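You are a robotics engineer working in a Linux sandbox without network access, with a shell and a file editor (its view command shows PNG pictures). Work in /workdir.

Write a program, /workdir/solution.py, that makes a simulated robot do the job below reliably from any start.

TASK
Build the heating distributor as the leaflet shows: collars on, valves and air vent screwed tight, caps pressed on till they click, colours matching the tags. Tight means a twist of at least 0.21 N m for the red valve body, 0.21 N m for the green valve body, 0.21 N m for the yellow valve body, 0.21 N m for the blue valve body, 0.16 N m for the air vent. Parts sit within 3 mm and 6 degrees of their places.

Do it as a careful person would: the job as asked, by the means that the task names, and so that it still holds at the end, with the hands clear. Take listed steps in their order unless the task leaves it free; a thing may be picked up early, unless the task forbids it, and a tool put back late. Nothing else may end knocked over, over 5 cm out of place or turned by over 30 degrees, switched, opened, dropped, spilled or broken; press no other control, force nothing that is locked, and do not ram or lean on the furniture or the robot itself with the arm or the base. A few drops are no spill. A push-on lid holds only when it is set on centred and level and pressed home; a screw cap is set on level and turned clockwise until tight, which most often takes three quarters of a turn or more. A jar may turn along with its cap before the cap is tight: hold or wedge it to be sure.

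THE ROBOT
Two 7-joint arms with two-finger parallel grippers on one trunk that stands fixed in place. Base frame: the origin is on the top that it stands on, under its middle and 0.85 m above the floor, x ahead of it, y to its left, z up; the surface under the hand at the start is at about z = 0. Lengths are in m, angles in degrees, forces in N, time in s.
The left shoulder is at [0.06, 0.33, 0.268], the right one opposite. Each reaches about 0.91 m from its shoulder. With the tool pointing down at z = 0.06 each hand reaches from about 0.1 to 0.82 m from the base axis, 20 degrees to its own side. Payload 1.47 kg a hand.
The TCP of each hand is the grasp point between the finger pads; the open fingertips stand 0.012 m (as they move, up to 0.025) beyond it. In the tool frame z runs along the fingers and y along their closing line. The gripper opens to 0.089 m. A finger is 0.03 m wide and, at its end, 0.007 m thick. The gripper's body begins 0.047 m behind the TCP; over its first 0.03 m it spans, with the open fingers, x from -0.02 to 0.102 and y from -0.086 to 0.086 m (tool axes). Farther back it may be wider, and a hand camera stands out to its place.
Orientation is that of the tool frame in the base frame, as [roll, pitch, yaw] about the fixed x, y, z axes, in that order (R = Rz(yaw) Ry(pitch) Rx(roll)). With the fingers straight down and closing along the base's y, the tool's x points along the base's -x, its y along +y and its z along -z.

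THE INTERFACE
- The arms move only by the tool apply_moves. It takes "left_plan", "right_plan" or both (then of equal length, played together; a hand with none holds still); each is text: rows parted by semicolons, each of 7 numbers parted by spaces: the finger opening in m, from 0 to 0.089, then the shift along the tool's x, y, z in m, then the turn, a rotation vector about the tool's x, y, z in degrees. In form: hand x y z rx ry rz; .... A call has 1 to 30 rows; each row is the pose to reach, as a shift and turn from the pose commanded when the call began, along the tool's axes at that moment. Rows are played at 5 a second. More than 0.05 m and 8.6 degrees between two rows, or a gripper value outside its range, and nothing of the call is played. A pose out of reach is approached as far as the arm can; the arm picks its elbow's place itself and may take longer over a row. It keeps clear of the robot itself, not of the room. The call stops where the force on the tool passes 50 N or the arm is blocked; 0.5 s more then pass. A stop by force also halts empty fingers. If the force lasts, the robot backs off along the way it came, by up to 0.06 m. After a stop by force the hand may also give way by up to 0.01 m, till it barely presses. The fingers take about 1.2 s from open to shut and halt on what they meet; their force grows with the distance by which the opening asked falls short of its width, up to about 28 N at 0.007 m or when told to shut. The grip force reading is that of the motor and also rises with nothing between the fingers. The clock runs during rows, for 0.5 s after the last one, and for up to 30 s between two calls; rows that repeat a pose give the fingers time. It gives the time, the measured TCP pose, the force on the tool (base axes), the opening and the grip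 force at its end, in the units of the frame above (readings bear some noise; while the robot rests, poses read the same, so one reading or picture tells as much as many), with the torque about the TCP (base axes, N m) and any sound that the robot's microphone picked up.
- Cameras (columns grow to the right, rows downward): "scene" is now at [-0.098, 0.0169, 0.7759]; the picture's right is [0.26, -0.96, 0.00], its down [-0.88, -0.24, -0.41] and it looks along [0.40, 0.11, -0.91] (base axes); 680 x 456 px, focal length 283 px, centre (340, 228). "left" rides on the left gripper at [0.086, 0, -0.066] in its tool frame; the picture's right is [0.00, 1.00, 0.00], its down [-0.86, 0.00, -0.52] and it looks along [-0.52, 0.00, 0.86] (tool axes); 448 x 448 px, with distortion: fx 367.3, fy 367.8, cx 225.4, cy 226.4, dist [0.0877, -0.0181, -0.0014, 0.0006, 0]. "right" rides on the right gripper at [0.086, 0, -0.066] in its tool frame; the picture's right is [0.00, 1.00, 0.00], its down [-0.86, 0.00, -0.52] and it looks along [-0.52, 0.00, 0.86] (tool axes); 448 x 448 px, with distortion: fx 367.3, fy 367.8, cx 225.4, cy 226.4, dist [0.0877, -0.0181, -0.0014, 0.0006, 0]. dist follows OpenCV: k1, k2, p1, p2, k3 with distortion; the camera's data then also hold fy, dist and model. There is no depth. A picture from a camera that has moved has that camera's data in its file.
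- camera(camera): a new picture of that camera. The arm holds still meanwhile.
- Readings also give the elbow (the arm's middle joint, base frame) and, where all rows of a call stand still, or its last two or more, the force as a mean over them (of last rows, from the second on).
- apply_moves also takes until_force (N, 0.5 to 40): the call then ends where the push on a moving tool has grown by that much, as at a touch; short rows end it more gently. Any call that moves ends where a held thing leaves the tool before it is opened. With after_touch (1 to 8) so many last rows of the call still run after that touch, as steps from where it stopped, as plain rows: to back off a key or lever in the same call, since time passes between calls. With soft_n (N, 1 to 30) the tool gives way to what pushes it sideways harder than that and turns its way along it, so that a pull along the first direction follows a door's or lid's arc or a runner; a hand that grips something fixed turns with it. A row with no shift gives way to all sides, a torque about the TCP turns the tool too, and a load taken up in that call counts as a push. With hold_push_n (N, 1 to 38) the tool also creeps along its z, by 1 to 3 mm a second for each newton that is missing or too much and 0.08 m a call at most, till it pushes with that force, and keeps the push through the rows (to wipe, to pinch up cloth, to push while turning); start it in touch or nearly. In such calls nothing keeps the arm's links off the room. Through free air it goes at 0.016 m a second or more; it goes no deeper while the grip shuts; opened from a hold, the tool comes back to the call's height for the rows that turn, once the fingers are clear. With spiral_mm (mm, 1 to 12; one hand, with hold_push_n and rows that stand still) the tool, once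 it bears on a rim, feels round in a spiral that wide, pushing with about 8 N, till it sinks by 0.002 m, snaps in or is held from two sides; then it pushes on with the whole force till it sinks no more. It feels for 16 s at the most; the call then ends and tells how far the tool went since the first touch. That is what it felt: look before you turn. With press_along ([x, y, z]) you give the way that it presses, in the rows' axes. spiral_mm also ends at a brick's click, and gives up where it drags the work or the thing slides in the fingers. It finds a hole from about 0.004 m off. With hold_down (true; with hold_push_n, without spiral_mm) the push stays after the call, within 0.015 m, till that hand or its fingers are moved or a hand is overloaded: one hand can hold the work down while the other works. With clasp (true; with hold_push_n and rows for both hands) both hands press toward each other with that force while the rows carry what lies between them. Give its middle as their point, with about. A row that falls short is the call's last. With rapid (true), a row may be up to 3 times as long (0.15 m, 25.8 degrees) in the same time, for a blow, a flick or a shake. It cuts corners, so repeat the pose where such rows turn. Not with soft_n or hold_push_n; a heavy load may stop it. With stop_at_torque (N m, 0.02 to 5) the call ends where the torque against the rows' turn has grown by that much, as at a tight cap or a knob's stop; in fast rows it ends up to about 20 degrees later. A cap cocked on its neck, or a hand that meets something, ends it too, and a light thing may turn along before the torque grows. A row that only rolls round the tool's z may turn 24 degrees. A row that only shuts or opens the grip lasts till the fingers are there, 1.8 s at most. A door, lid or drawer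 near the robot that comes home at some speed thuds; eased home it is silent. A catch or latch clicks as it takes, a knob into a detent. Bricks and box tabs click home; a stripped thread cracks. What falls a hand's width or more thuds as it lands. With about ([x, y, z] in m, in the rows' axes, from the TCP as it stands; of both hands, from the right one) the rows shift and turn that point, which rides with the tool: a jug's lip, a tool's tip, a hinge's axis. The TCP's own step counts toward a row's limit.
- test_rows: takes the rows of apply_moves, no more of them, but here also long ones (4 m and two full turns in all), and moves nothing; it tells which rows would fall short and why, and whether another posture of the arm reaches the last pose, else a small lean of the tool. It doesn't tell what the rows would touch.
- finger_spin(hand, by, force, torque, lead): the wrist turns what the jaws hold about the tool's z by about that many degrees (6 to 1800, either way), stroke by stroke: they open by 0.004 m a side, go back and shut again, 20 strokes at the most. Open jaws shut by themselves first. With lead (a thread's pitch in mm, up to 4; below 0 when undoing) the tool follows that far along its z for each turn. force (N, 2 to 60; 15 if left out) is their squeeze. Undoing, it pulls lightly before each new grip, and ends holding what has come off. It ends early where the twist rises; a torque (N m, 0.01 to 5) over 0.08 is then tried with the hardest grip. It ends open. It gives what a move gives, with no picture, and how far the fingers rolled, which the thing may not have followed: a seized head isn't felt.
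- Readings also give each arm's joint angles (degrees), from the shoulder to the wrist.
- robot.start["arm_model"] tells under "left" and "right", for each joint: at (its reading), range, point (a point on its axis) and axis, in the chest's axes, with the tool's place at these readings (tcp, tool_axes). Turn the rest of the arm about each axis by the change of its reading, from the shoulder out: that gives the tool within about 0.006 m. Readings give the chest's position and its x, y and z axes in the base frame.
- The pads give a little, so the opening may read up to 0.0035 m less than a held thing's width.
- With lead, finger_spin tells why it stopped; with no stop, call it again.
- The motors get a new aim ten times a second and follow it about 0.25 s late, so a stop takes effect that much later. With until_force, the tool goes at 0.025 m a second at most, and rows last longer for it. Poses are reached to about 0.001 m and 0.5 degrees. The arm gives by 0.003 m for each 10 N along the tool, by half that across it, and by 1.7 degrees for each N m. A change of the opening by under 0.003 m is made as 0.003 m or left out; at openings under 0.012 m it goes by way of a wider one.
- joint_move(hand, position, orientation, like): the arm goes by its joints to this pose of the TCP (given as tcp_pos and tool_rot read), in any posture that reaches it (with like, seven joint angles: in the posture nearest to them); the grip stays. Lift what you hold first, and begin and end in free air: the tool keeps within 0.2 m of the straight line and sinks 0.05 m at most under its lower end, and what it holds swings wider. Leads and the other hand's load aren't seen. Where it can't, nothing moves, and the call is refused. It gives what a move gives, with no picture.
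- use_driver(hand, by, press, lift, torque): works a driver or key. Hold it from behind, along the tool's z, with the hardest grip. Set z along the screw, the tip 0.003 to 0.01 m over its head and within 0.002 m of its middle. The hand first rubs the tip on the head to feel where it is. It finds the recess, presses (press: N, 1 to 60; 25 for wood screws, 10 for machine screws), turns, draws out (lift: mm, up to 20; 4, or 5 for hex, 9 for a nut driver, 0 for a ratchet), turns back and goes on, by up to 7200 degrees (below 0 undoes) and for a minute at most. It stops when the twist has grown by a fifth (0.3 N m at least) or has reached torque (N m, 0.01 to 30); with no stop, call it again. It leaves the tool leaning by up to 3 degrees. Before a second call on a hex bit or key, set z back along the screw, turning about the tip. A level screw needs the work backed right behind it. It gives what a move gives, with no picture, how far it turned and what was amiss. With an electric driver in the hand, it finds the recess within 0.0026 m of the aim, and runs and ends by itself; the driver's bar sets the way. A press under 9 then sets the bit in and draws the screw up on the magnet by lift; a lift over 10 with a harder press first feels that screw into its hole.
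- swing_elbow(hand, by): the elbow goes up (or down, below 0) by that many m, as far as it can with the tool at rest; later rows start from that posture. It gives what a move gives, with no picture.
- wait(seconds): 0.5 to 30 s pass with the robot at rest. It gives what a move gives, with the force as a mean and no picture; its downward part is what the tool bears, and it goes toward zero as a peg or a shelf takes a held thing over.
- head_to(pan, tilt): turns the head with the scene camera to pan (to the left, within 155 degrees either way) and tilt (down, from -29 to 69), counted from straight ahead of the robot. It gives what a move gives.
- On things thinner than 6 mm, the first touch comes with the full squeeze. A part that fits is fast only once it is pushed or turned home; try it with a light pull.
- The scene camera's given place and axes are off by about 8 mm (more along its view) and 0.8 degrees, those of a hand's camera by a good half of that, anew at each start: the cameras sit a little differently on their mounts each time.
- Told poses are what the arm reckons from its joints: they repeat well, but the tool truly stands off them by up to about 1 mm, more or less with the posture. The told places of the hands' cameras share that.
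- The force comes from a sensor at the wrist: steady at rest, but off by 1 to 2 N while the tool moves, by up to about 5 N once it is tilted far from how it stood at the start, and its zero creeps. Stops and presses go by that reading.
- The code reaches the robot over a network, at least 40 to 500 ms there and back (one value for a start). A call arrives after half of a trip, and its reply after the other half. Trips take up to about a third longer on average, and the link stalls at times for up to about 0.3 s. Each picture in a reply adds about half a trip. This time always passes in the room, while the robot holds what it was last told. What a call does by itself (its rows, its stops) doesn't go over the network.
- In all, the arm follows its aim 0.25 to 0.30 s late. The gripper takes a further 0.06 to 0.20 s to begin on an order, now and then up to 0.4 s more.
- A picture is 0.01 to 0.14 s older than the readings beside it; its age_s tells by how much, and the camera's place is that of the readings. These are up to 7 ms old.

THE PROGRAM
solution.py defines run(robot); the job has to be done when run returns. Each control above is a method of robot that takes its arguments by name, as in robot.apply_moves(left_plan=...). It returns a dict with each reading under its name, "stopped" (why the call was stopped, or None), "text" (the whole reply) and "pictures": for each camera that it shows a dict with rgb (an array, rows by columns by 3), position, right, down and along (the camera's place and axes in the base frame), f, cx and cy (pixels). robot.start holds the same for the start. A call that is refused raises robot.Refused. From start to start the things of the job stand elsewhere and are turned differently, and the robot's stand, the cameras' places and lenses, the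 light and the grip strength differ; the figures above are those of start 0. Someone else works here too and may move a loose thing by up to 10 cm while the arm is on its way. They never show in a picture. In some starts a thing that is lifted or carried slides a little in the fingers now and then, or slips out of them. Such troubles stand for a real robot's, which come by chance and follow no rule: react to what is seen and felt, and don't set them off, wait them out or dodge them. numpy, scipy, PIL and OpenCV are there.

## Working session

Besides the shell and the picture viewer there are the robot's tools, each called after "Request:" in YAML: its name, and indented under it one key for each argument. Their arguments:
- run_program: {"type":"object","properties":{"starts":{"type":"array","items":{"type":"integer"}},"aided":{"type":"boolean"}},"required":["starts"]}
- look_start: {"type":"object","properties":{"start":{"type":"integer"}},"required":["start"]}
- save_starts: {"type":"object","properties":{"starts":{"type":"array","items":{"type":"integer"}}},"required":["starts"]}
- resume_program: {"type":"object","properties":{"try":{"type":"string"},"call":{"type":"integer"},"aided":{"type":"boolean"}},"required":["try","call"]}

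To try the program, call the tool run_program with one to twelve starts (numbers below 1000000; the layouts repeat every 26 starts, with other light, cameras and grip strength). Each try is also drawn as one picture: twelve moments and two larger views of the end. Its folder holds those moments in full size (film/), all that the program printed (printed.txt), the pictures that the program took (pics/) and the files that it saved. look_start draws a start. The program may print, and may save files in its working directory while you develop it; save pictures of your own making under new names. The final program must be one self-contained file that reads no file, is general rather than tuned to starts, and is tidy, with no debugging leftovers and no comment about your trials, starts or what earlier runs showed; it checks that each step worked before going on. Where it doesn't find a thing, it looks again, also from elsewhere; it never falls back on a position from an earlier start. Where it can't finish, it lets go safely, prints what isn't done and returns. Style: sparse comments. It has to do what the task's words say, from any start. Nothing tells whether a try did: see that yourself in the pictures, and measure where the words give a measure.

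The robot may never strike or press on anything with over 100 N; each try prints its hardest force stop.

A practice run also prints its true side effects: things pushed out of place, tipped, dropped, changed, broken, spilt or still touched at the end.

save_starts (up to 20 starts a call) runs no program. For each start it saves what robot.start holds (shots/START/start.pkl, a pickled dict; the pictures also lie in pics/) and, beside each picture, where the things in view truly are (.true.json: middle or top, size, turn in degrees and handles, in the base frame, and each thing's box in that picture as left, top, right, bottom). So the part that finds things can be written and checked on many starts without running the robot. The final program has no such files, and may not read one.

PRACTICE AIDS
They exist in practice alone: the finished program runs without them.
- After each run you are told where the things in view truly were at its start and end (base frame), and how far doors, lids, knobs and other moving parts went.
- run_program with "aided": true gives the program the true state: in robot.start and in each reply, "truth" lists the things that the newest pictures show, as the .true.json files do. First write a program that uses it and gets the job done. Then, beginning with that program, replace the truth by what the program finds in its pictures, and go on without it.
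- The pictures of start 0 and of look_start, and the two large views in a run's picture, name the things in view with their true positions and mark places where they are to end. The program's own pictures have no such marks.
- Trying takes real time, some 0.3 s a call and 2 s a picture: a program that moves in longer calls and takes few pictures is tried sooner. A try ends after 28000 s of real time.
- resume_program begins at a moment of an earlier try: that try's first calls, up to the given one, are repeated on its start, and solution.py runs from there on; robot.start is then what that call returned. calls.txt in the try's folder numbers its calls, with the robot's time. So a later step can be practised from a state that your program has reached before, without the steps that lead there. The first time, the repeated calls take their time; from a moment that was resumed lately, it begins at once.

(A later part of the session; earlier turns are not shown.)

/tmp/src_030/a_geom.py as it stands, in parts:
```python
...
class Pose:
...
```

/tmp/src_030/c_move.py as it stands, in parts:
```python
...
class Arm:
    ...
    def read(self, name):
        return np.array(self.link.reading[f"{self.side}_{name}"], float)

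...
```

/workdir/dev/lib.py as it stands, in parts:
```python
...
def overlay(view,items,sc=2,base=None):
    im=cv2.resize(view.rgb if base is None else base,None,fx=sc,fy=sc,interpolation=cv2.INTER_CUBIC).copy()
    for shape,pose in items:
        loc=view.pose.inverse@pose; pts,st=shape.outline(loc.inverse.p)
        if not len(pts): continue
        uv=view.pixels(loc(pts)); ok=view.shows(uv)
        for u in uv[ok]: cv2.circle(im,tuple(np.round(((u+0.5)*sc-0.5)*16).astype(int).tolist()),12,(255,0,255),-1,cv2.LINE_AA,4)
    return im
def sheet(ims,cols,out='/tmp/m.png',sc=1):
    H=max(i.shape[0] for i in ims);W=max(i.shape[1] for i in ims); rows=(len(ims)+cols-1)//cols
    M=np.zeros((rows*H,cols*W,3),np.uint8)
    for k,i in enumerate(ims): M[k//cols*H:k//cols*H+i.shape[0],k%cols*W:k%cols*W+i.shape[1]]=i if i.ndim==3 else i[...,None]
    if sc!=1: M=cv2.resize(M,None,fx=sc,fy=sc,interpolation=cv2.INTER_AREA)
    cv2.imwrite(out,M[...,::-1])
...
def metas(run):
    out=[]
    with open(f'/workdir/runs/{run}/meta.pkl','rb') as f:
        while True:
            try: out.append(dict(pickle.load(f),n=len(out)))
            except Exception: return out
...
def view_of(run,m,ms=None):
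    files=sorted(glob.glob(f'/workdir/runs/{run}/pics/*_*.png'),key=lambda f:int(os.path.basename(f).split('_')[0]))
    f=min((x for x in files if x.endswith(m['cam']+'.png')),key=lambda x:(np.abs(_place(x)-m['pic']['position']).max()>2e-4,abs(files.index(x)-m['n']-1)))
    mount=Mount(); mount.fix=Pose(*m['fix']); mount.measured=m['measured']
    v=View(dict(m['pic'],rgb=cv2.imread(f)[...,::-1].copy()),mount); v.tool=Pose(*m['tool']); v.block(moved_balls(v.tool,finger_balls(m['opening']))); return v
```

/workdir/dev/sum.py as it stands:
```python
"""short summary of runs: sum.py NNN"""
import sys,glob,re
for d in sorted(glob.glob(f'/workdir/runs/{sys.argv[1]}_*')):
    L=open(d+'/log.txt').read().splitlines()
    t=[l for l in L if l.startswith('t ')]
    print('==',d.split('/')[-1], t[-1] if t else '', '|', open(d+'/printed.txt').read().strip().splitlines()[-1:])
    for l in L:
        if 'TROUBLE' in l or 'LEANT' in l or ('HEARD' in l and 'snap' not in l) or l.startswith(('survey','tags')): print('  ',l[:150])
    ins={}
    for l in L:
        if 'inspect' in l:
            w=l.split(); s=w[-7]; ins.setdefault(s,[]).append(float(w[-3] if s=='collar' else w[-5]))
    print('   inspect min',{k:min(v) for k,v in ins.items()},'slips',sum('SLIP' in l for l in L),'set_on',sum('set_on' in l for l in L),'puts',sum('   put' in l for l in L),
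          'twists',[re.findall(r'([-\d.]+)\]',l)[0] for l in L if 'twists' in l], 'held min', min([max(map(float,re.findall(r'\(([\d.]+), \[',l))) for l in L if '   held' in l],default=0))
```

Request:
run_program:
  starts: [29,30,32,34,35,36,37,41]

```text
start 29: the program ran to its end; ended at 1237 s after 601 calls; force stops 0; side effects: none; picture: runs/030_start29/film.png
truly, at the start (base frame, m): distributor bar middle [0.262, 0.03, 0.044], turned 13.0 degrees; seal collar middle [0.255, 0.448, 0.009], turned 32.0 degrees; seal collar middle [0.234, 0.353, 0.009], turned -89.0 degrees; seal collar middle [0.277, 0.291, 0.009], turned -132.0 degrees; red valve body middle [0.301, 0.343, 0.018], turned -78.0 degrees; red valve cap middle [0.351, -0.205, 0.017], turned -63.0 degrees; green valve body middle [0.348, 0.463, 0.018], turned 30.0 degrees; green valve cap middle [0.244, -0.298, 0.017], turned -73.0 degrees; yellow valve body middle [0.335, 0.3, 0.028], turned -85.0 degrees; yellow valve cap middle [0.235, -0.243, 0.017], turned 77.0 degrees; blue valve body middle [0.273, 0.509, 0.018], turned -8.0 degrees; blue valve cap middle [0.295, -0.194, 0.017], turned 121.0 degrees; air vent middle [0.294, -0.374, 0.019], turned 119.0 degrees; canister lever middle [0.429, -0.063, 0.062], turned to 0.0 degrees (shut 0.0, open 45.0); camping stove knob middle [0.435, -0.12, 0.05], turned to 0.0 degrees (shut 0.0, open 150.0); rice cooker cook button middle [0.49, 0.379, 0.075], slid to -0.0 (shut 0.0, open 0.003)
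truly, at the end (base frame, m): distributor bar middle [0.262, 0.031, 0.044], turned 13.0 degrees; seal collar middle [0.339, 0.048, 0.071], turned 31.0 degrees; seal collar middle [0.226, 0.023, 0.071], turned -66.0 degrees; seal collar middle [0.17, 0.01, 0.071], turned -92.0 degrees; seal collar middle [0.282, 0.035, 0.071], turned -164.0 degrees; red valve body middle [0.169, 0.011, 0.099], turned -2.0 degrees; red valve cap middle [0.169, 0.011, 0.123], turned -6.0 degrees; green valve body middle [0.226, 0.023, 0.099], turned -140.0 degrees; green valve cap middle [0.226, 0.023, 0.123], turned -121.0 degrees; yellow valve body middle [0.282, 0.036, 0.099], turned -125.0 degrees; yellow valve cap middle [0.282, 0.036, 0.123], turned -17.0 degrees; blue valve body middle [0.339, 0.048, 0.099], turned -108.0 degrees; blue valve cap middle [0.339, 0.048, 0.123], turned 119.0 degrees; air vent middle [0.39, 0.06, 0.094], turned -160.0 degrees; leaflet middle [0.296, -0.682, 0.133], turned -90.0 degrees; rice cooker cancel button middle [0.49, 0.451, 0.075], slid to -0.0 (shut 0.0, open 0.003)
truly, parts that move: canister lever turns from 0 (shut) to 45 (open) degrees: 0 at the start, 0 to 0 on the way, 0 at the end; camping stove knob turns from 0 (shut) to 150 (open) degrees: 0 at the start, 0 to 0 on the way, 0 at the end; rice cooker cook button slides from 0 (shut) to 3 (open) mm: -0 at the start, -0 to -0 on the way, -0 at the end; rice cooker cancel button slides from 0 (shut) to 3 (open) mm: -0 at the start, -0 to -0 on the way, -0 at the end; kitchen scale tare button slides from 0 (shut) to 2 (open) mm: -0 at the start, -0 to -0 on the way, -0 at the end; rice cooker lid turns from 0 (shut) to 92 (open) degrees: -0 at the start, -0 to -0 on the way, -0 at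 the end
the blue valve is not where it was; trying again
The distributor is built.

start 30: the program ran to its end; ended at 1138 s after 577 calls; force stops 0; side effects: none; picture: runs/030_start30/film.png
truly, at the start (base frame, m): distributor bar middle [0.237, 0.043, 0.044], turned 62.0 degrees; seal collar middle [0.264, 0.448, 0.009], turned -179.0 degrees; seal collar middle [0.235, 0.34, 0.009], turned 170.0 degrees; seal collar middle [0.247, 0.291, 0.009], turned -89.0 degrees; red valve body middle [0.325, 0.36, 0.028], turned -89.0 degrees; red valve cap middle [0.225, -0.397, 0.017], turned -149.0 degrees; green valve body middle [0.275, 0.505, 0.018], turned 40.0 degrees; green valve cap middle [0.348, -0.185, 0.017], turned 133.0 degrees; yellow valve body middle [0.319, 0.294, 0.018], turned -38.0 degrees; yellow valve cap middle [0.301, -0.272, 0.017], turned -28.0 degrees; blue valve body middle [0.219, 0.423, 0.018], turned 42.0 degrees; blue valve cap middle [0.237, -0.176, 0.017], turned 29.0 degrees; air vent middle [0.303, -0.328, 0.019], turned 82.0 degrees; canister lever middle [0.429, -0.063, 0.062], turned to 0.0 degrees (shut 0.0, open 45.0); noodle pot middle [0.58, 0.065, 0.151], turned -90.0 degrees; camping stove knob middle [0.435, -0.12, 0.05], turned to 0.0 degrees (shut 0.0, open 150.0)
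truly, at the end (base frame, m): distributor bar middle [0.237, 0.044, 0.044], turned 62.0 degrees; seal collar middle [0.275, 0.113, 0.071], turned -95.0 degrees; seal collar middle [0.248, 0.063, 0.071], turned -162.0 degrees; red valve body middle [0.192, -0.039, 0.099], turned -150.0 degrees; red valve cap middle [0.192, -0.039, 0.123], turned 137.0 degrees; green valve body middle [0.22, 0.012, 0.099], turned 16.0 degrees; green valve cap middle [0.22, 0.012, 0.123], turned 164.0 degrees; yellow valve body middle [0.247, 0.063, 0.099], turned 61.0 degrees; yellow valve cap middle [0.247, 0.063, 0.123], turned 5.0 degrees; blue valve body middle [0.275, 0.114, 0.099], turned 74.0 degrees; blue valve cap middle [0.275, 0.114, 0.123], turned 57.0 degrees; air vent middle [0.299, 0.16, 0.094], turned -69.0 degrees; leaflet middle [0.262, -0.681, 0.133], turned -94.0 degrees; rice cooker cancel button middle [0.49, 0.451, 0.075], slid to -0.0 (shut 0.0, open 0.003); noodle block middle [0.52, -0.53, 0.041], turned -80.0 degrees; noodle bowl middle [0.52, -0.53, 0.038], turned -161.0 degrees
truly, parts that move: canister lever turns from 0 (shut) to 45 (open) degrees: 0 at the start, 0 to 0 on the way, 0 at the end; camping stove knob turns from 0 (shut) to 150 (open) degrees: 0 at the start, 0 to 0 on the way, 0 at the end; lid lock handle turns from 0 (shut) to 90 (open) degrees: 0 at the start, 0 to 0 on the way, 0 at the end; rice cooker lid turns from 0 (shut) to 92 (open) degrees: -0 at the start, -0 to -0 on the way, -0 at the end; rice cooker cancel button slides from 0 (shut) to 3 (open) mm: -0 at the start, -0 to -0 on the way, -0 at the end; kitchen scale tare button slides from 0 (shut) to 2 (open) mm: -0 at the start, -0 to -0 on the way, -0 at the end;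 rice cooker cook button slides from 0 (shut) to 3 (open) mm: -0 at the start, -0 to -0 on the way, -0 at the end; canister cover turns from 0 (shut) to 88 (open) degrees: -0 at the start, -0 to -0 on the way, -0 at the end
The distributor is built.

start 32: the program ran to its end; ended at 1196 s after 596 calls; force stops 0; side effects: none; picture: runs/030_start32/film.png
truly, at the start (base frame, m): distributor bar middle [0.226, 0.045, 0.044], turned 44.0 degrees; seal collar middle [0.257, 0.518, 0.009], turned -116.0 degrees; seal collar middle [0.256, 0.438, 0.009], turned -90.0 degrees; seal collar middle [0.241, 0.34, 0.009], turned 128.0 degrees; seal collar middle [0.253, 0.284, 0.009], turned -154.0 degrees; red valve body middle [0.32, 0.345, 0.018], turned -14.0 degrees; red valve cap middle [0.285, -0.4, 0.017], turned -3.0 degrees; green valve body middle [0.357, 0.52, 0.018], turned -62.0 degrees; green valve cap middle [0.225, -0.17, 0.017], turned -64.0 degrees; yellow valve body middle [0.322, 0.287, 0.018], turned 146.0 degrees; yellow valve cap middle [0.333, -0.324, 0.017], turned -75.0 degrees; blue valve body middle [0.325, 0.415, 0.018], turned -111.0 degrees; blue valve cap middle [0.334, -0.384, 0.017], turned 150.0 degrees; air vent middle [0.237, -0.249, 0.019], turned -9.0 degrees; camping stove knob middle [0.435, -0.12, 0.05], turned to 0.0 degrees (shut 0.0, open 150.0); canister lever middle [0.429, -0.063, 0.062], turned to 0.0 degrees (shut 0.0, open 45.0)
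truly, at the end (base frame, m): distributor bar middle [0.226, 0.045, 0.044], turned 44.0 degrees; seal collar middle [0.159, -0.022, 0.071], turned -146.0 degrees; seal collar middle [0.2, 0.019, 0.071], turned -122.0 degrees; seal collar middle [0.241, 0.06, 0.071], turned 157.0 degrees; seal collar middle [0.283, 0.101, 0.071], turned -149.0 degrees; red valve body middle [0.158, -0.021, 0.099], turned -169.0 degrees; red valve cap middle [0.158, -0.021, 0.123], turned -34.0 degrees; green valve body middle [0.2, 0.019, 0.099], turned -142.0 degrees; green valve cap middle [0.2, 0.019, 0.123], turned -65.0 degrees; yellow valve body middle [0.241, 0.06, 0.099], turned -138.0 degrees; yellow valve cap middle [0.241, 0.06, 0.123], turned -61.0 degrees; blue valve body middle [0.283, 0.1, 0.099], turned 58.0 degrees; blue valve cap middle [0.283, 0.1, 0.123], turned -105.0 degrees; air vent middle [0.32, 0.137, 0.094], turned -83.0 degrees; leaflet middle [0.273, -0.677, 0.133], turned -88.0 degrees; rice cooker cancel button middle [0.49, 0.451, 0.075], slid to -0.0 (shut 0.0, open 0.003)
truly, parts that move: camping stove knob turns from 0 (shut) to 150 (open) degrees: 0 at the start, 0 to 0 on the way, 0 at the end; canister lever turns from 0 (shut) to 45 (open) degrees: 0 at the start, 0 to 0 on the way, 0 at the end; rice cooker cancel button slides from 0 (shut) to 3 (open) mm: -0 at the start, -0 to -0 on the way, -0 at the end; kitchen scale tare button slides from 0 (shut) to 2 (open) mm: -0 at the start, -0 to -0 on the way, -0 at the end; rice cooker cook button slides from 0 (shut) to 3 (open) mm: -0 at the start, -0 to -0 on the way, -0 at the end; lid lock handle turns from 0 (shut) to 90 (open) degrees: 0 at the start, 0 to 0 on the way, 0 at the end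; canister cover turns from 0 (shut) to 88 (open) degrees: -0 at the start, -0 to -0 on the way, -0 at the end
The distributor is built.

start 34: the program ran to its end; ended at 1089 s after 579 calls; force stops 0; side effects: none; picture: runs/030_start34/film.png
truly, at the start (base frame, m): distributor bar middle [0.206, 0.032, 0.044], turned 88.0 degrees; seal collar middle [0.267, 0.475, 0.009], turned 123.0 degrees; seal collar middle [0.222, 0.413, 0.009], turned 77.0 degrees; seal collar middle [0.23, 0.346, 0.009], turned -95.0 degrees; seal collar middle [0.249, 0.29, 0.009], turned -91.0 degrees; red valve body middle [0.331, 0.355, 0.028], turned -91.0 degrees; red valve cap middle [0.241, -0.416, 0.017], turned 152.0 degrees; green valve body middle [0.334, 0.489, 0.028], turned -91.0 degrees; green valve cap middle [0.338, -0.382, 0.017], turned -110.0 degrees; yellow valve body middle [0.33, 0.269, 0.018], turned 108.0 degrees; yellow valve cap middle [0.314, -0.308, 0.017], turned 2.0 degrees; blue valve body middle [0.298, 0.416, 0.018], turned 153.0 degrees; blue valve cap middle [0.24, -0.18, 0.017], turned 142.0 degrees; air vent middle [0.319, -0.215, 0.019], turned -154.0 degrees; camping stove knob middle [0.435, -0.12, 0.05], turned to 0.0 degrees (shut 0.0, open 150.0); canister lever middle [0.429, -0.063, 0.062], turned to 0.0 degrees (shut 0.0, open 45.0)
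truly, at the end (base frame, m): distributor bar middle [0.206, 0.034, 0.044], turned 88.0 degrees; seal collar middle [0.204, -0.003, 0.071], turned -74.0 degrees; seal collar middle [0.208, 0.113, 0.071], turned 0.0 degrees; seal collar middle [0.207, 0.055, 0.071], turned 172.0 degrees; seal collar middle [0.202, -0.061, 0.071], turned -50.0 degrees; red valve body middle [0.202, -0.061, 0.099], turned -124.0 degrees; red valve cap middle [0.202, -0.061, 0.123], turned 75.0 degrees; green valve body middle [0.204, -0.003, 0.099], turned 174.0 degrees; green valve cap middle [0.204, -0.003, 0.123], turned -68.0 degrees; yellow valve body middle [0.207, 0.055, 0.099], turned 116.0 degrees; yellow valve cap middle [0.207, 0.055, 0.123], turned 45.0 degrees; blue valve body middle [0.209, 0.113, 0.099], turned 80.0 degrees; blue valve cap middle [0.209, 0.113, 0.123], turned 170.0 degrees; air vent middle [0.211, 0.165, 0.094], turned 111.0 degrees; leaflet middle [0.296, -0.682, 0.133], turned -90.0 degrees; rice cooker cancel button middle [0.49, 0.451, 0.075], slid to -0.0 (shut 0.0, open 0.003)
truly, parts that move: camping stove knob turns from 0 (shut) to 150 (open) degrees: 0 at the start, 0 to 0 on the way, 0 at the end; canister lever turns from 0 (shut) to 45 (open) degrees: 0 at the start, 0 to 0 on the way, 0 at the end; kitchen scale tare button slides from 0 (shut) to 2 (open) mm: -0 at the start, -0 to -0 on the way, -0 at the end; rice cooker cancel button slides from 0 (shut) to 3 (open) mm: -0 at the start, -0 to -0 on the way, -0 at the end; rice cooker cook button slides from 0 (shut) to 3 (open) mm: -0 at the start, -0 to -0 on the way, -0 at the end
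the yellow valve was not gripped; trying again
the yellow valve is not where it was; trying again
the yellow valve is not where it was; trying again
The distributor is built.

start 35: the program ran to its end; ended at 1094 s after 522 calls; force stops 0; side effects: none; picture: runs/030_start35/film.png
truly, at the start (base frame, m): distributor bar middle [0.239, -0.02, 0.044], turned 111.0 degrees; seal collar middle [0.216, 0.449, 0.009], turned -107.0 degrees; seal collar middle [0.246, 0.371, 0.009], turned -87.0 degrees; seal collar middle [0.249, 0.304, 0.009], turned -87.0 degrees; seal collar middle [0.281, 0.213, 0.009], turned -80.0 degrees; red valve body middle [0.329, 0.308, 0.028], turned -87.0 degrees; red valve cap middle [0.225, -0.357, 0.017], turned 116.0 degrees; green valve body middle [0.323, 0.441, 0.028], turned -87.0 degrees; green valve cap middle [0.276, -0.489, 0.017], turned -67.0 degrees; yellow valve body middle [0.363, 0.258, 0.018], turned -50.0 degrees; yellow valve cap middle [0.33, -0.278, 0.017], turned -2.0 degrees; blue valve body middle [0.326, 0.375, 0.028], turned -87.0 degrees; blue valve cap middle [0.352, -0.433, 0.017], turned 81.0 degrees; air vent middle [0.338, -0.376, 0.019], turned -167.0 degrees; noodle pot middle [0.58, 0.015, 0.151], turned -90.0 degrees; canister lever middle [0.429, -0.113, 0.062], turned to 0.0 degrees (shut 0.0, open 45.0)
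truly, at the end (base frame, m): distributor bar middle [0.238, -0.021, 0.044], turned 112.0 degrees; seal collar middle [0.209, 0.052, 0.071], turned -175.0 degrees; seal collar middle [0.273, -0.109, 0.071], turned -21.0 degrees; seal collar middle [0.252, -0.055, 0.071], turned -62.0 degrees; seal collar middle [0.231, -0.002, 0.071], turned 122.0 degrees; red valve body middle [0.274, -0.109, 0.099], turned -131.0 degrees; red valve cap middle [0.274, -0.109, 0.123], turned 108.0 degrees; green valve body middle [0.252, -0.055, 0.099], turned 141.0 degrees; green valve cap middle [0.252, -0.055, 0.123], turned -160.0 degrees; yellow valve body middle [0.23, -0.001, 0.099], turned -146.0 degrees; yellow valve cap middle [0.23, -0.001, 0.123], turned 3.0 degrees; blue valve body middle [0.208, 0.053, 0.099], turned -127.0 degrees; blue valve cap middle [0.208, 0.053, 0.123], turned 179.0 degrees; air vent middle [0.189, 0.101, 0.094], turned -64.0 degrees; leaflet middle [0.296, -0.732, 0.133], turned -90.0 degrees; noodle block middle [0.52, -0.58, 0.041], turned -80.0 degrees
truly, parts that move: canister lever turns from 0 (shut) to 45 (open) degrees: 0 at the start, 0 to 0 on the way, 0 at the end; camping stove knob turns from 0 (shut) to 150 (open) degrees: 0 at the start, 0 to 0 on the way, 0 at the end; rice cooker cook button slides from 0 (shut) to 3 (open) mm: -0 at the start, -0 to -0 on the way, -0 at the end; rice cooker cancel button slides from 0 (shut) to 3 (open) mm: -0 at the start, -0 to -0 on the way, -0 at the end; lid lock handle turns from 0 (shut) to 90 (open) degrees: 0 at the start, 0 to 0 on the way, 0 at the end; rice cooker lid turns from 0 (shut) to 92 (open) degrees: -0 at the start, -0 to -0 on the way, -0 at the end; kitchen scale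 tare button slides from 0 (shut) to 2 (open) mm: -0 at the start, -0 to -0 on the way, -0 at the end
the collar was not gripped; trying again
the collar is not where it was; trying again
The distributor is built.

start 36: the program ran to its end; ended at 1443 s after 642 calls; force stops 0; side effects: none; picture: runs/030_start36/film.png
truly, at the start (base frame, m): distributor bar middle [0.234, 0.121, 0.044], turned 167.0 degrees; seal collar middle [0.214, 0.594, 0.009], turned -83.0 degrees; seal collar middle [0.222, 0.528, 0.009], turned -83.0 degrees; seal collar middle [0.23, 0.461, 0.009], turned -83.0 degrees; red valve body middle [0.34, 0.492, 0.018], turned 5.0 degrees; red valve cap middle [0.226, -0.211, 0.017], turned -36.0 degrees; green valve body middle [0.293, 0.604, 0.028], turned -83.0 degrees; green valve cap middle [0.306, -0.332, 0.017], turned -148.0 degrees; yellow valve body middle [0.287, 0.391, 0.018], turned -111.0 degrees; yellow valve cap middle [0.362, -0.112, 0.017], turned -177.0 degrees; blue valve body middle [0.272, 0.528, 0.018], turned 142.0 degrees; blue valve cap middle [0.355, -0.278, 0.017], turned 101.0 degrees; air vent middle [0.276, -0.15, 0.019], turned 0.0 degrees; canister cover middle [0.598, -0.02, 0.083], turned to -0.0 degrees (shut 0.0, open 88.0); canister lever middle [0.429, 0.037, 0.062], turned to 0.0 degrees (shut 0.0, open 45.0); noodle pot middle [0.58, 0.165, 0.151], turned -90.0 degrees
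truly, at the end (base frame, m): distributor bar middle [0.234, 0.119, 0.044], turned 167.0 degrees; seal collar middle [0.215, 0.123, 0.071], turned 174.0 degrees; seal collar middle [0.271, 0.11, 0.071], turned 158.0 degrees; red valve body middle [0.327, 0.099, 0.099], turned -167.0 degrees; red valve cap middle [0.327, 0.099, 0.123], turned -124.0 degrees; green valve body middle [0.27, 0.111, 0.099], turned -170.0 degrees; green valve cap middle [0.27, 0.111, 0.123], turned 63.0 degrees; yellow valve body middle [0.214, 0.124, 0.099], turned -149.0 degrees; yellow valve cap middle [0.214, 0.124, 0.123], turned -160.0 degrees; blue valve body middle [0.157, 0.137, 0.099], turned -131.0 degrees; blue valve cap middle [0.157, 0.137, 0.123], turned 13.0 degrees; air vent middle [0.107, 0.148, 0.094], turned -63.0 degrees; leaflet middle [0.296, -0.582, 0.133], turned -90.0 degrees; rice cooker cancel button middle [0.49, 0.551, 0.075], slid to -0.0 (shut 0.0, open 0.003); rice cooker cook button middle [0.49, 0.479, 0.075], slid to -0.0 (shut 0.0, open 0.003); lid lock handle middle [0.647, 0.515, 0.248], turned to 0.0 degrees (shut 0.0, open 90.0)
truly, parts that move: canister cover turns from 0 (shut) to 88 (open) degrees: -0 at the start, -0 to -0 on the way, -0 at the end; canister lever turns from 0 (shut) to 45 (open) degrees: 0 at the start, 0 to 0 on the way, 0 at the end; rice cooker cancel button slides from 0 (shut) to 3 (open) mm: -0 at the start, -0 to -0 on the way, -0 at the end; rice cooker cook button slides from 0 (shut) to 3 (open) mm: -0 at the start, -0 to -0 on the way, -0 at the end; camping stove knob turns from 0 (shut) to 150 (open) degrees: 0 at the start, 0 to 0 on the way, 0 at the end; lid lock handle turns from 0 (shut) to 90 (open) degrees: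 0 at the start, 0 to 0 on the way, 0 at the end; kitchen scale tare button slides from 0 (shut) to 2 (open) mm: -0 at the start, -0 to -0 on the way, -0 at the end; rice cooker lid turns from 0 (shut) to 92 (open) degrees: -0 at the start, -0 to -0 on the way, -0 at the end
the left hand was stopped as it rose; trying again
the green cap has shifted in the fingers; trying again
The distributor is built.

start 37: the program ran to its end; ended at 1188 s after 630 calls; force stops 0; side effects: none; picture: runs/030_start37/film.png
truly, at the start (base frame, m): distributor bar middle [0.27, -0.02, 0.044], turned -50.0 degrees; seal collar middle [0.267, 0.428, 0.009], turned 72.0 degrees; seal collar middle [0.256, 0.338, 0.009], turned -90.0 degrees; seal collar middle [0.259, 0.29, 0.009], turned 21.0 degrees; seal collar middle [0.227, 0.194, 0.009], turned 121.0 degrees; red valve body middle [0.336, 0.271, 0.028], turned -90.0 degrees; red valve cap middle [0.368, -0.515, 0.017], turned 69.0 degrees; green valve body middle [0.336, 0.405, 0.028], turned -90.0 degrees; green valve cap middle [0.271, -0.46, 0.017], turned 132.0 degrees; yellow valve body middle [0.361, 0.226, 0.018], turned 158.0 degrees; yellow valve cap middle [0.345, -0.451, 0.017], turned -32.0 degrees; blue valve body middle [0.336, 0.338, 0.028], turned -90.0 degrees; blue valve cap middle [0.279, -0.4, 0.017], turned 96.0 degrees; air vent middle [0.333, -0.321, 0.019], turned -81.0 degrees; camping stove knob middle [0.435, -0.22, 0.05], turned to 0.0 degrees (shut 0.0, open 150.0); canister lever middle [0.429, -0.163, 0.062], turned to 0.0 degrees (shut 0.0, open 45.0)
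truly, at the end (base frame, m): distributor bar middle [0.269, -0.019, 0.044], turned -51.0 degrees; seal collar middle [0.32, -0.079, 0.071], turned 8.0 degrees; red valve body middle [0.209, 0.055, 0.099], turned -175.0 degrees; red valve cap middle [0.209, 0.055, 0.123], turned 16.0 degrees; green valve body middle [0.246, 0.01, 0.099], turned -131.0 degrees; green valve cap middle [0.246, 0.01, 0.123], turned -174.0 degrees; yellow valve body middle [0.283, -0.035, 0.099], turned 107.0 degrees; yellow valve cap middle [0.283, -0.035, 0.123], turned 22.0 degrees; blue valve body middle [0.32, -0.08, 0.099], turned -145.0 degrees; blue valve cap middle [0.32, -0.08, 0.123], turned 137.0 degrees; air vent middle [0.352, -0.12, 0.094], turned -45.0 degrees; leaflet middle [0.286, -0.786, 0.133], turned -91.0 degrees; noodle block middle [0.52, -0.63, 0.041], turned -80.0 degrees; noodle bowl middle [0.52, -0.63, 0.038], turned -161.0 degrees; small blue tray middle [0.296, -0.415, 0.006], turned -90.0 degrees; rice cooker cancel button middle [0.49, 0.351, 0.075], slid to -0.0 (shut 0.0, open 0.003)
truly, parts that move: camping stove knob turns from 0 (shut) to 150 (open) degrees: 0 at the start, 0 to 0 on the way, 0 at the end; canister lever turns from 0 (shut) to 45 (open) degrees: 0 at the start, 0 to 0 on the way, 0 at the end; kitchen scale tare button slides from 0 (shut) to 2 (open) mm: -0 at the start, -0 to -0 on the way, -0 at the end; rice cooker cook button slides from 0 (shut) to 3 (open) mm: -0 at the start, -0 to -0 on the way, -0 at the end; rice cooker cancel button slides from 0 (shut) to 3 (open) mm: -0 at the start, -0 to -0 on the way, -0 at the end; lid lock handle turns from 0 (shut) to 90 (open) degrees: 0 at the start, 0 to 0 on the way, 0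 at the end; rice cooker lid turns from 0 (shut) to 92 (open) degrees: -0 at the start, -0 to -0 on the way, -0 at the end; canister cover turns from 0 (shut) to 88 (open) degrees: -0 at the start, -0 to -0 on the way, -0 at the end
the collar did not go onto its place; trying again
The distributor is built.

start 41: the program ran to its end; ended at 1268 s after 605 calls; force stops 0; side effects: none; picture: runs/030_start41/film.png
truly, at the start (base frame, m): distributor bar middle [0.25, -0.058, 0.044], turned -23.0 degrees; seal collar middle [0.252, 0.381, 0.009], turned -20.0 degrees; seal collar middle [0.232, 0.319, 0.009], turned 7.0 degrees; seal collar middle [0.218, 0.253, 0.009], turned 45.0 degrees; seal collar middle [0.268, 0.182, 0.009], turned 14.0 degrees; red valve body middle [0.325, 0.277, 0.018], turned -56.0 degrees; green valve body middle [0.334, 0.398, 0.028], turned -91.0 degrees; yellow valve body middle [0.329, 0.197, 0.028], turned -91.0 degrees; yellow valve cap middle [0.353, -0.445, 0.017], turned 51.0 degrees; blue valve body middle [0.351, 0.346, 0.018], turned -106.0 degrees; blue valve cap middle [0.298, -0.292, 0.017], turned -57.0 degrees; air vent middle [0.228, -0.285, 0.019], turned 69.0 degrees; noodle pot middle [0.58, -0.035, 0.151], turned -90.0 degrees; kitchen scale tare button middle [0.454, -0.44, 0.019], slid to -0.0 (shut 0.0, open 0.002); camping stove knob middle [0.435, -0.22, 0.05], turned to 0.0 degrees (shut 0.0, open 150.0); kitchen scale middle [0.54, -0.385, 0.009], turned -90.0 degrees
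truly, at the end (base frame, m): distributor bar middle [0.252, -0.059, 0.044], turned -23.0 degrees; seal collar middle [0.165, -0.022, 0.071], turned -89.0 degrees; seal collar middle [0.218, -0.045, 0.071], turned -16.0 degrees; seal collar middle [0.325, -0.09, 0.071], turned -129.0 degrees; seal collar middle [0.272, -0.068, 0.071], turned 81.0 degrees; red valve body middle [0.165, -0.021, 0.099], turned -177.0 degrees; red valve cap middle [0.165, -0.021, 0.123], turned 76.0 degrees; green valve body middle [0.218, -0.044, 0.099], turned -146.0 degrees; green valve cap middle [0.218, -0.044, 0.123], turned 104.0 degrees; yellow valve body middle [0.271, -0.067, 0.099], turned -162.0 degrees; yellow valve cap middle [0.271, -0.067, 0.123], turned 88.0 degrees; blue valve body middle [0.324, -0.09, 0.099], turned 74.0 degrees; blue valve cap middle [0.324, -0.09, 0.123], turned -50.0 degrees; air vent middle [0.372, -0.111, 0.094], turned -92.0 degrees; leaflet middle [0.27, -0.778, 0.133], turned -93.0 degrees; noodle block middle [0.52, -0.63, 0.041], turned -80.0 degrees
truly, parts that move: kitchen scale tare button slides from 0 (shut) to 2 (open) mm: -0 at the start, -0 to -0 on the way, -0 at the end; camping stove knob turns from 0 (shut) to 150 (open) degrees: 0 at the start, 0 to 0 on the way, 0 at the end; canister lever turns from 0 (shut) to 45 (open) degrees: 0 at the start, 0 to 0 on the way, 0 at the end; canister cover turns from 0 (shut) to 88 (open) degrees: -0 at the start, -0 to -0 on the way, -0 at the end; rice cooker cancel button slides from 0 (shut) to 3 (open) mm: -0 at the start, -0 to -0 on the way, -0 at the end; rice cooker cook button slides from 0 (shut) to 3 (open) mm: -0 at the start, -0 to -0 on the way, -0 at the end; lid lock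 handle turns from 0 (shut) to 90 (open) degrees: 0 at the start, 0 to 0 on the way, 0 at the end; rice cooker lid turns from 0 (shut) to 92 (open) degrees: -0 at the start, -0 to -0 on the way, -0 at the end
The distributor is built.
```

```bash
cd /workdir && python3 dev/sum.py 030 | grep -v 'survey\|tags'; for s in 29 34 35 36 37; do echo "--- $s"; grep -B7 -A3 'TROUBLE' runs/030_start$s/log.txt | cut -c1-190; done
```

```text
== 030_start29 t 1186.5 call 576 [2, 2, 2, 2, 2, 2, 2, 2, 2, 0, 2, 2, 2] | ['The distributor is built.']
   TROUBLE the blue valve is not where it was call 261
   inspect min {'collar': 0.75, 'valve': 0.7, 'vent': 0.65, 'cap': 0.71} slips 1 set_on 17 puts 8 twists ['0.52', '0.38', '0.44', '0.57', '0.26'] held min 0.64
== 030_start30 t 1073.6 call 540 [2, 2, 2, 2, 2, 2, 2, 2, 2, 2, 2, 2, 0] | ['The distributor is built.']
   inspect min {'collar': 0.99, 'valve': 0.7, 'vent': 0.65, 'cap': 0.72} slips 0 set_on 20 puts 6 twists ['0.41', '0.37', '0.36', '0.4', '0.25'] held min 0.7
== 030_start32 t 1149.8 call 571 [2, 2, 2, 2, 2, 2, 2, 2, 2, 2, 2, 2, 0] | ['The distributor is built.']
   inspect min {'collar': 1.0, 'valve': 0.71, 'vent': 0.68, 'cap': 0.64} slips 0 set_on 13 puts 9 twists ['0.42', '0.47', '0.39', '0.56', '0.26'] held min 0.59
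== 030_start34 t 1040.5 call 553 [2, 2, 2, 2, 2, 2, 2, 2, 2, 0, 2, 2, 2] | ['The distributor is built.']
   TROUBLE the yellow valve was not gripped call 345
   TROUBLE the yellow valve is not where it was call 350
   TROUBLE the yellow valve is not where it was call 352
   inspect min {'collar': 0.95, 'valve': 0.7, 'vent': 0.69, 'cap': 0.71} slips 0 set_on 19 puts 5 twists ['0.42', '0.36', '0.51', '0.47', '0.26'] held min 0.71
== 030_start35 t 1044.3 call 498 [2, 2, 2, 2, 2, 2, 2, 2, 2, 2, 0, 2, 2] | ['The distributor is built.']
   TROUBLE the collar was not gripped call 62
   TROUBLE the collar is not where it was call 67
   inspect min {'collar': 0.86, 'valve': 0.7, 'vent': 0.63, 'cap': 0.52} slips 0 set_on 17 puts 4 twists ['0.39', '0.49', '0.44', '0.34', '0.26'] held min 0.71
== 030_start36 t 1376.7 call 609 [2, 2, 2, 2, 2, 2, 2, 2, 2, 2, 0, 2, 2] | ['The distributor is built.']
   TROUBLE the left hand was stopped as it rose call 352
   TROUBLE the green cap has shifted in the fingers call 602
   inspect min {'collar': 0.86, 'valve': 0.67, 'vent': 0.59, 'cap': 0.59} slips 0 set_on 30 puts 7 twists ['0.46', '0.34', '0.41', '0.34', '0.26'] held min 0.0
== 030_start37 t 1140.5 call 605 [2, 2, 2, 2, 2, 2, 2, 2, 2, 0, 2, 2, 2] | ['The distributor is built.']
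   TROUBLE the collar did not go onto its place call 178
   inspect min {'collar': 0.96, 'valve': 0.67, 'vent': 0.53, 'cap': 0.54} slips 2 set_on 49 puts 3 twists ['0.45', '0.34', '0.41', '0.34', '0.26'] held min 0.52
== 030_start41 t 1175.6 call 555 [2, 2, 2, 2, 2, 2, 2, 2, 2, 0, 2, 2, 2] | ['The distributor is built.']
   inspect min {'collar': 0.71, 'valve': 0.72, 'vent': 0.64, 'cap': 0.57} slips 1 set_on 27 puts 5 twists ['0.51', '0.38', '0.41', '0.37', '0.27'] held min 0.65
--- 29
   hover blue valve [(0.15, [0.2, 0.6, 0.0])]
   grasp l l blue valve [0.3208 0.174  0.0142] [ 0.34  0.94 -0.  ] toll 0 room 7.0 open 0.0463 tilt 35 True
   lift 0.8
   put 90 left at [0.32  0.323 0.027] tool z [ 0.    0.82 -0.57] cost 40
      down 2.2
t 579.9 call 259 [2, 2, 2, 2, 2, 0, 2, 0, 0, 0, 0, 0, 0]
   hover blue valve []
TROUBLE the blue valve is not where it was call 261
t 582.3 call 261 [2, 2, 2, 2, 2, 0, 2, 0, 0, 0, 0, 0, 0]
   search [0.32 0.32 0.  ] [('blue valve', [0.32, 0.323, 0.028], [0.0, 0.0, 1.0], 0.71), ('green valve', [0.347, 0.463, 0.018], [0.9, 0.5, 0.0], 0.53)] call 263
t 587.9 call 263 [2, 2, 2, 2, 2, 0, 2, 0, 0, 0, 0, 0, 0]
--- 34
   grasp r r yellow valve [0.3309 0.2698 0.0179] [-0.85  0.52  0.  ] toll 54 room 6.5 open 0.0463 tilt 23 True
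   lift 1.1
   put 90 right at [ 0.32  -0.016  0.024] tool z [-0.02 -0.92 -0.39] cost 42
      down 0.7
t 660.3 call 339 [2, 2, 2, 2, 2, 2, 0, 2, 0, 0, 0, 0, 0]
   hover yellow valve [(0.59, [2.4, 0.7, -0.7])]
   grasp r r yellow valve [ 0.3223 -0.0149  0.0235] [0. 0. 1.] toll 0 room 7.0 open 0.041 tilt 0 False
TROUBLE the yellow valve was not gripped call 345
t 678.8 call 348 [2, 2, 2, 2, 2, 2, 0, 2, 0, 0, 0, 0, 0]
   hover yellow valve []
TROUBLE the yellow valve is not where it was call 350
t 680.9 call 350 [2, 2, 2, 2, 2, 2, 0, 2, 0, 0, 0, 0, 0]
   hover yellow valve []
TROUBLE the yellow valve is not where it was call 352
t 684.4 call 352 [2, 2, 2, 2, 2, 2, 0, 2, 0, 0, 0, 0, 0]
   search [ 0.32 -0.01  0.  ] [('yellow valve', [0.319, -0.111, 0.024], [0.0, 0.0, 1.0], 0.54)] call 354
t 687.4 call 354 [2, 2, 2, 2, 2, 2, 0, 2, 0, 0, 0, 0, 0]
--- 35
   bar [0.79 0.43 0.45] moved [-0.9  0. ]
   set_on collar x -0.095 aim [0. 0.] at [-0.3 -1.1 66.2] touched True stud [ 0.273  -0.1091  0.    ]
   bar [0.82 0.42 0.43] moved [ 0.2 -0.1]
   inspect collar edge 0.9 paint 0.95 dz 0.8
t 127.0 call 56 [2, 0, 0, 0, 0, 0, 0, 0, 0, 0, 0, 0, 0]
   hover collar [(0.7, [-0.3, -0.4, 0.0])]
   grasp l l collar [0.2485 0.3037 0.009 ] [0. 0. 1.] toll 30 room 7.0 open 0.045 tilt 12 False
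TROUBLE the collar was not gripped call 62
t 152.3 call 65 [2, 0, 0, 0, 0, 0, 0, 0, 0, 0, 0, 0, 0]
   hover collar []
TROUBLE the collar is not where it was call 67
t 155.8 call 67 [2, 0, 0, 0, 0, 0, 0, 0, 0, 0, 0, 0, 0]
   hover collar [(0.74, [0.2, -0.1, 0.0])]
   grasp l l collar [0.2355 0.3837 0.009 ] [0. 0. 1.] toll 30 room 7.0 open 0.045 tilt 12 False
--- 36
   lift 0.9
   put 90 left at [0.295 0.518 0.028] tool z [-0.24  0.84 -0.48] cost 43
      down 0.6
t 821.9 call 342 [2, 2, 2, 2, 0, 2, 2, 2, 0, 0, 0, 0, 0]
   hover red valve [(0.45, [-0.5, -1.3, 0.0])]
   grasp l l red valve [0.2953 0.5165 0.0281] [-0. -0.  1.] toll 0 room 7.0 open 0.041 tilt 0 False
   lift 0.9
TROUBLE the left hand was stopped as it rose call 352
t 842.9 call 352 [2, 2, 2, 2, 0, 2, 2, 2, 0, 0, 0, 0, 0]
   search [0.3  0.52 0.  ] [('red valve', [0.322, 0.577, 0.028], [0.0, 0.0, 1.0], 0.53)] call 354
t 848.2 call 354 [2, 2, 2, 2, 0, 2, 2, 2, 0, 0, 0, 0, 0]
--
   bar [0.67 0.35 0.44] moved [0.  0.4]
   inspect yellow cap edge 0.67 paint 0.0 dz 0.4
t 1325.2 call 588 [2, 2, 2, 2, 2, 2, 2, 2, 2, 2, 0, 2, 2]
   hover green cap [(0.44, [-0.6, -1.0, 0.0])]
   grasp r r green cap [ 0.3061 -0.3347  0.0165] [0. 0. 1.] toll 40 room 7.0 open 0.0437 tilt 24 False
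   lift 0.2
   held green cap [(0.0, [0.0, 0.0, 0.0, 0.0, 0.0]), (0.0, [0.0, 0.0, 0.0, 0.0, 0.0])] 
TROUBLE the green cap has shifted in the fingers call 602
   put 0 right at [0.27  0.293 0.012] tool z [-0.16  0.38 -0.91] cost 13
      down 0.3
t 1376.7 call 609 [2, 2, 2, 2, 2, 2, 2, 2, 2, 2, 0, 2, 2]
--- 37
   set_on collar x 0.021 aim [-0.8  0.4] at [-0.8 -0.1 84.9] touched True stud [ 0.2828 -0.0367  0.    ]
   set_on collar x 0.021 aim [0.  1.2] at [ 0.7  0.7 85. ] touched True stud [ 0.2828 -0.0367  0.    ]
   set_on collar x 0.021 aim [-0.4  1.2] at [-1.   1.4 84.1] touched True stud [ 0.2828 -0.0367  0.    ]
   set_on collar x 0.021 aim [0.4 1.6] at [ 1.   0.9 85.1] touched True stud [ 0.2828 -0.0367  0.    ]
   set_on collar x 0.021 aim [0.  1.6] at [ 0.3  1.8 85. ] touched True stud [ 0.2828 -0.0367  0.    ]
   set_on collar x 0.021 aim [-0.4  0.8] at [-1.2  1.4 83.7] touched True stud [ 0.2828 -0.0367  0.    ]
   set_on collar x 0.021 aim [-0.4  0.8] at [ 0.8  0.5 84.8] touched True stud [ 0.2828 -0.0367  0.    ]
TROUBLE the collar did not go onto its place call 178
   put 0 left at [ 0.22  -0.134  0.005] tool z [-0.   -0.04 -1.  ] cost 6
      down 0.5
t 345.6 call 184 [2, 2, 0, 0, 0, 0, 0, 0, 0, 0, 0, 0, 0]
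```

```bash
cd /workdir && awk '/^t .*\[2, 2, 0, 0/{f=1} f{print} /TROUBLE/{if(f)exit}' runs/030_start37/log.txt | cut -c1-150; cat > /tmp/t18.py <<'E'
exec(open('/workdir/dev/lib.py').read())
ims=[]
for a in sys.argv[1:]:
    run,lo,hi=a.split(':')
    for m in metas(run):
        if int(lo)<=m['call']<=int(hi):
            v=view_of(run,m); items=[]
            if m['held']: items=[(K[m['held'][0]].shape,v.tool@Pose(*m['held'][1]))]
            print(run,m['call'],m['who'],m['held'] and (m['held'][0],m['held'][1][0].round(4),m['held'][1][1][:,2].round(2)))
            ims.append(overlay(v,items,1))
sheet(ims,3)
E
python3 /tmp/t18.py 030_start37:100:178 030_start36:602:602 030_start29:261:261
```

```text
t 163.6 call 77 [2, 2, 0, 0, 0, 0, 0, 0, 0, 0, 0, 0, 0]
   hover collar [(0.56, [0.2, -0.5, 0.0])]
   grasp l l collar [0.2672 0.4281 0.009 ] [0. 0. 1.] toll 23 room 3.7 open 0.045 tilt 0 False
   lift 0.1
   held collar [(0.65, [-3.8, 0.5, -1.0, -0.3, 0.0]), (0.65, [-1.9, 0.4, -2.9, 0.3, 0.0])] 
   bar [0.8  0.39 0.64] moved [-0.3  0.1]
   set_on collar x 0.021 aim [0. 0.] at [ 0.4 -0.1 84.8] touched True stud [ 0.2829 -0.036   0.    ]
   set_on collar x 0.021 aim [-0.8  0.4] at [ 0.  -0.3 84.9] touched True stud [ 0.2829 -0.036   0.    ]
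   set_on collar x 0.021 aim [-0.8  0.8] at [-0.8  0.4 85.1] touched True stud [ 0.2829 -0.036   0.    ]
   set_on collar x 0.021 aim [0.4 1.2] at [ 0.9  0.6 84.8] touched True stud [ 0.2829 -0.036   0.    ]
   set_on collar x 0.021 aim [0.  1.6] at [ 0.1  1.7 84.7] touched True stud [ 0.2829 -0.036   0.    ]
   set_on collar x 0.021 aim [-0.8 -0.8] at [-0.9 -0.5 84.6] touched True stud [ 0.2829 -0.036   0.    ]
   set_on collar x 0.021 aim [-1.2  1.2] at [-0.5  0.6 84.8] touched True stud [ 0.2829 -0.036   0.    ]
   set_on collar x 0.021 aim [-0.8  1.6] at [-0.5  0.3 84.6] touched True stud [ 0.2829 -0.036   0.    ]
   held collar [(0.62, [-0.1, -0.0, -0.3, -0.7, -0.0]), (0.63, [0.9, 0.0, -1.2, -1.2, -0.0])] 
   bar [0.8  0.39 0.62] moved [ 0.3 -0.2]
   set_on collar x 0.021 aim [0. 0.] at [ 0.8 -0.8 85.1] touched True stud [ 0.283  -0.0364  0.    ]
   set_on collar x 0.021 aim [-0.4  0. ] at [ 0.1 -0.6 85. ] touched True stud [ 0.283  -0.0364  0.    ]
   set_on collar x 0.021 aim [0.  0.8] at [ 0.5  0.  85. ] touched True stud [ 0.283  -0.0364  0.    ]
   set_on collar x 0.021 aim [-0.8  0.4] at [-0.4 -0.5 85. ] touched True stud [ 0.283  -0.0364  0.    ]
   set_on collar x 0.021 aim [-0.4  0.8] at [-0.2  0.3 84.9] touched True stud [ 0.283  -0.0364  0.    ]
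   set_on collar x 0.021 aim [0.8 1.2] at [ 0.9  1.  84.9] touched True stud [ 0.283  -0.0364  0.    ]
   set_on collar x 0.021 aim [-0.4  1.2] at [ 0.4  0.4 85.1] touched True stud [ 0.283  -0.0364  0.    ]
   set_on collar x 0.021 aim [-0.8  1.2] at [-0.2  0.2 84.8] touched True stud [ 0.283  -0.0364  0.    ]
   held collar [(0.61, [-0.1, 0.3, -0.3, -0.7, -0.0]), (0.62, [0.9, 0.3, -1.2, -1.2, 0.0])] 
   bar [0.8  0.39 0.61] moved [-0.2 -0. ]
   set_on collar x 0.021 aim [0. 0.] at [ 1.1 -0.1 85.1] touched True stud [ 0.2828 -0.0362  0.    ]
   set_on collar x 0.021 aim [-0.4  0. ] at [-0.2 -0.3 85. ] touched True stud [ 0.2828 -0.0362  0.    ]
   set_on collar x 0.021 aim [0.  0.8] at [ 0.8 -0.3 85. ] touched True stud [ 0.2828 -0.0362  0.    ]
   set_on collar x 0.021 aim [0.  0.8] at [ 0.4  0.6 85.3] touched True stud [ 0.2828 -0.0362  0.    ]
   set_on collar x 0.021 aim [-0.8  0.8] at [-0.8  0.4 85.1] touched True stud [ 0.2828 -0.0362  0.    ]
   set_on collar x 0.021 aim [ 0.  -1.6] at [ 0.9 -1.6 85. ] touched True stud [ 0.2828 -0.0362  0.    ]
   set_on collar x 0.021 aim [-0.4 -1.2] at [ 0.2 -1.7 85.1] touched True stud [ 0.2828 -0.0362  0.    ]
   set_on collar x 0.021 aim [-0.8 -1.2] at [-0.1 -1.9 84.8] touched True stud [ 0.2828 -0.0362  0.    ]
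   held collar [(0.63, [0.9, 0.2, -0.1, -0.5, 0.0]), (0.63, [1.3, 0.2, -0.5, -0.8, 0.0])] 
   bar [0.79 0.37 0.63] moved [ 0.4 -0.3]
   set_on collar x 0.021 aim [0. 0.] at [ 0.3 -0.2 85.1] touched True stud [ 0.2828 -0.0367  0.    ]
   set_on collar x 0.021 aim [-0.8  0.4] at [-0.8 -0.1 84.9] touched True stud [ 0.2828 -0.0367  0.    ]
   set_on collar x 0.021 aim [0.  1.2] at [ 0.7  0.7 85. ] touched True stud [ 0.2828 -0.0367  0.    ]
   set_on collar x 0.021 aim [-0.4  1.2] at [-1.   1.4 84.1] touched True stud [ 0.2828 -0.0367  0.    ]
   set_on collar x 0.021 aim [0.4 1.6] at [ 1.   0.9 85.1] touched True stud [ 0.2828 -0.0367  0.    ]
   set_on collar x 0.021 aim [0.  1.6] at [ 0.3  1.8 85. ] touched True stud [ 0.2828 -0.0367  0.    ]
   set_on collar x 0.021 aim [-0.4  0.8] at [-1.2  1.4 83.7] touched True stud [ 0.2828 -0.0367  0.    ]
   set_on collar x 0.021 aim [-0.4  0.8] at [ 0.8  0.5 84.8] touched True stud [ 0.2828 -0.0367  0.    ]
TROUBLE the collar did not go onto its place call 178
030_start37 112 mount ('collar', array([-0.0075,  0.0005,  0.0256]), array([ 0.01,  0.  , -1.  ]))
030_start37 136 mount ('collar', array([-0.0077,  0.0005,  0.0253]), array([ 0.02,  0.  , -1.  ]))
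030_start37 158 mount ('collar', array([-0.0078,  0.0008,  0.025 ]), array([ 0.03,  0.  , -1.  ]))
030_start36 602 mount ('green cap', array([ 0.0072, -0.    ,  0.0384]), array([-0.41,  0.  , -0.91]))
030_start29 261 take None
```

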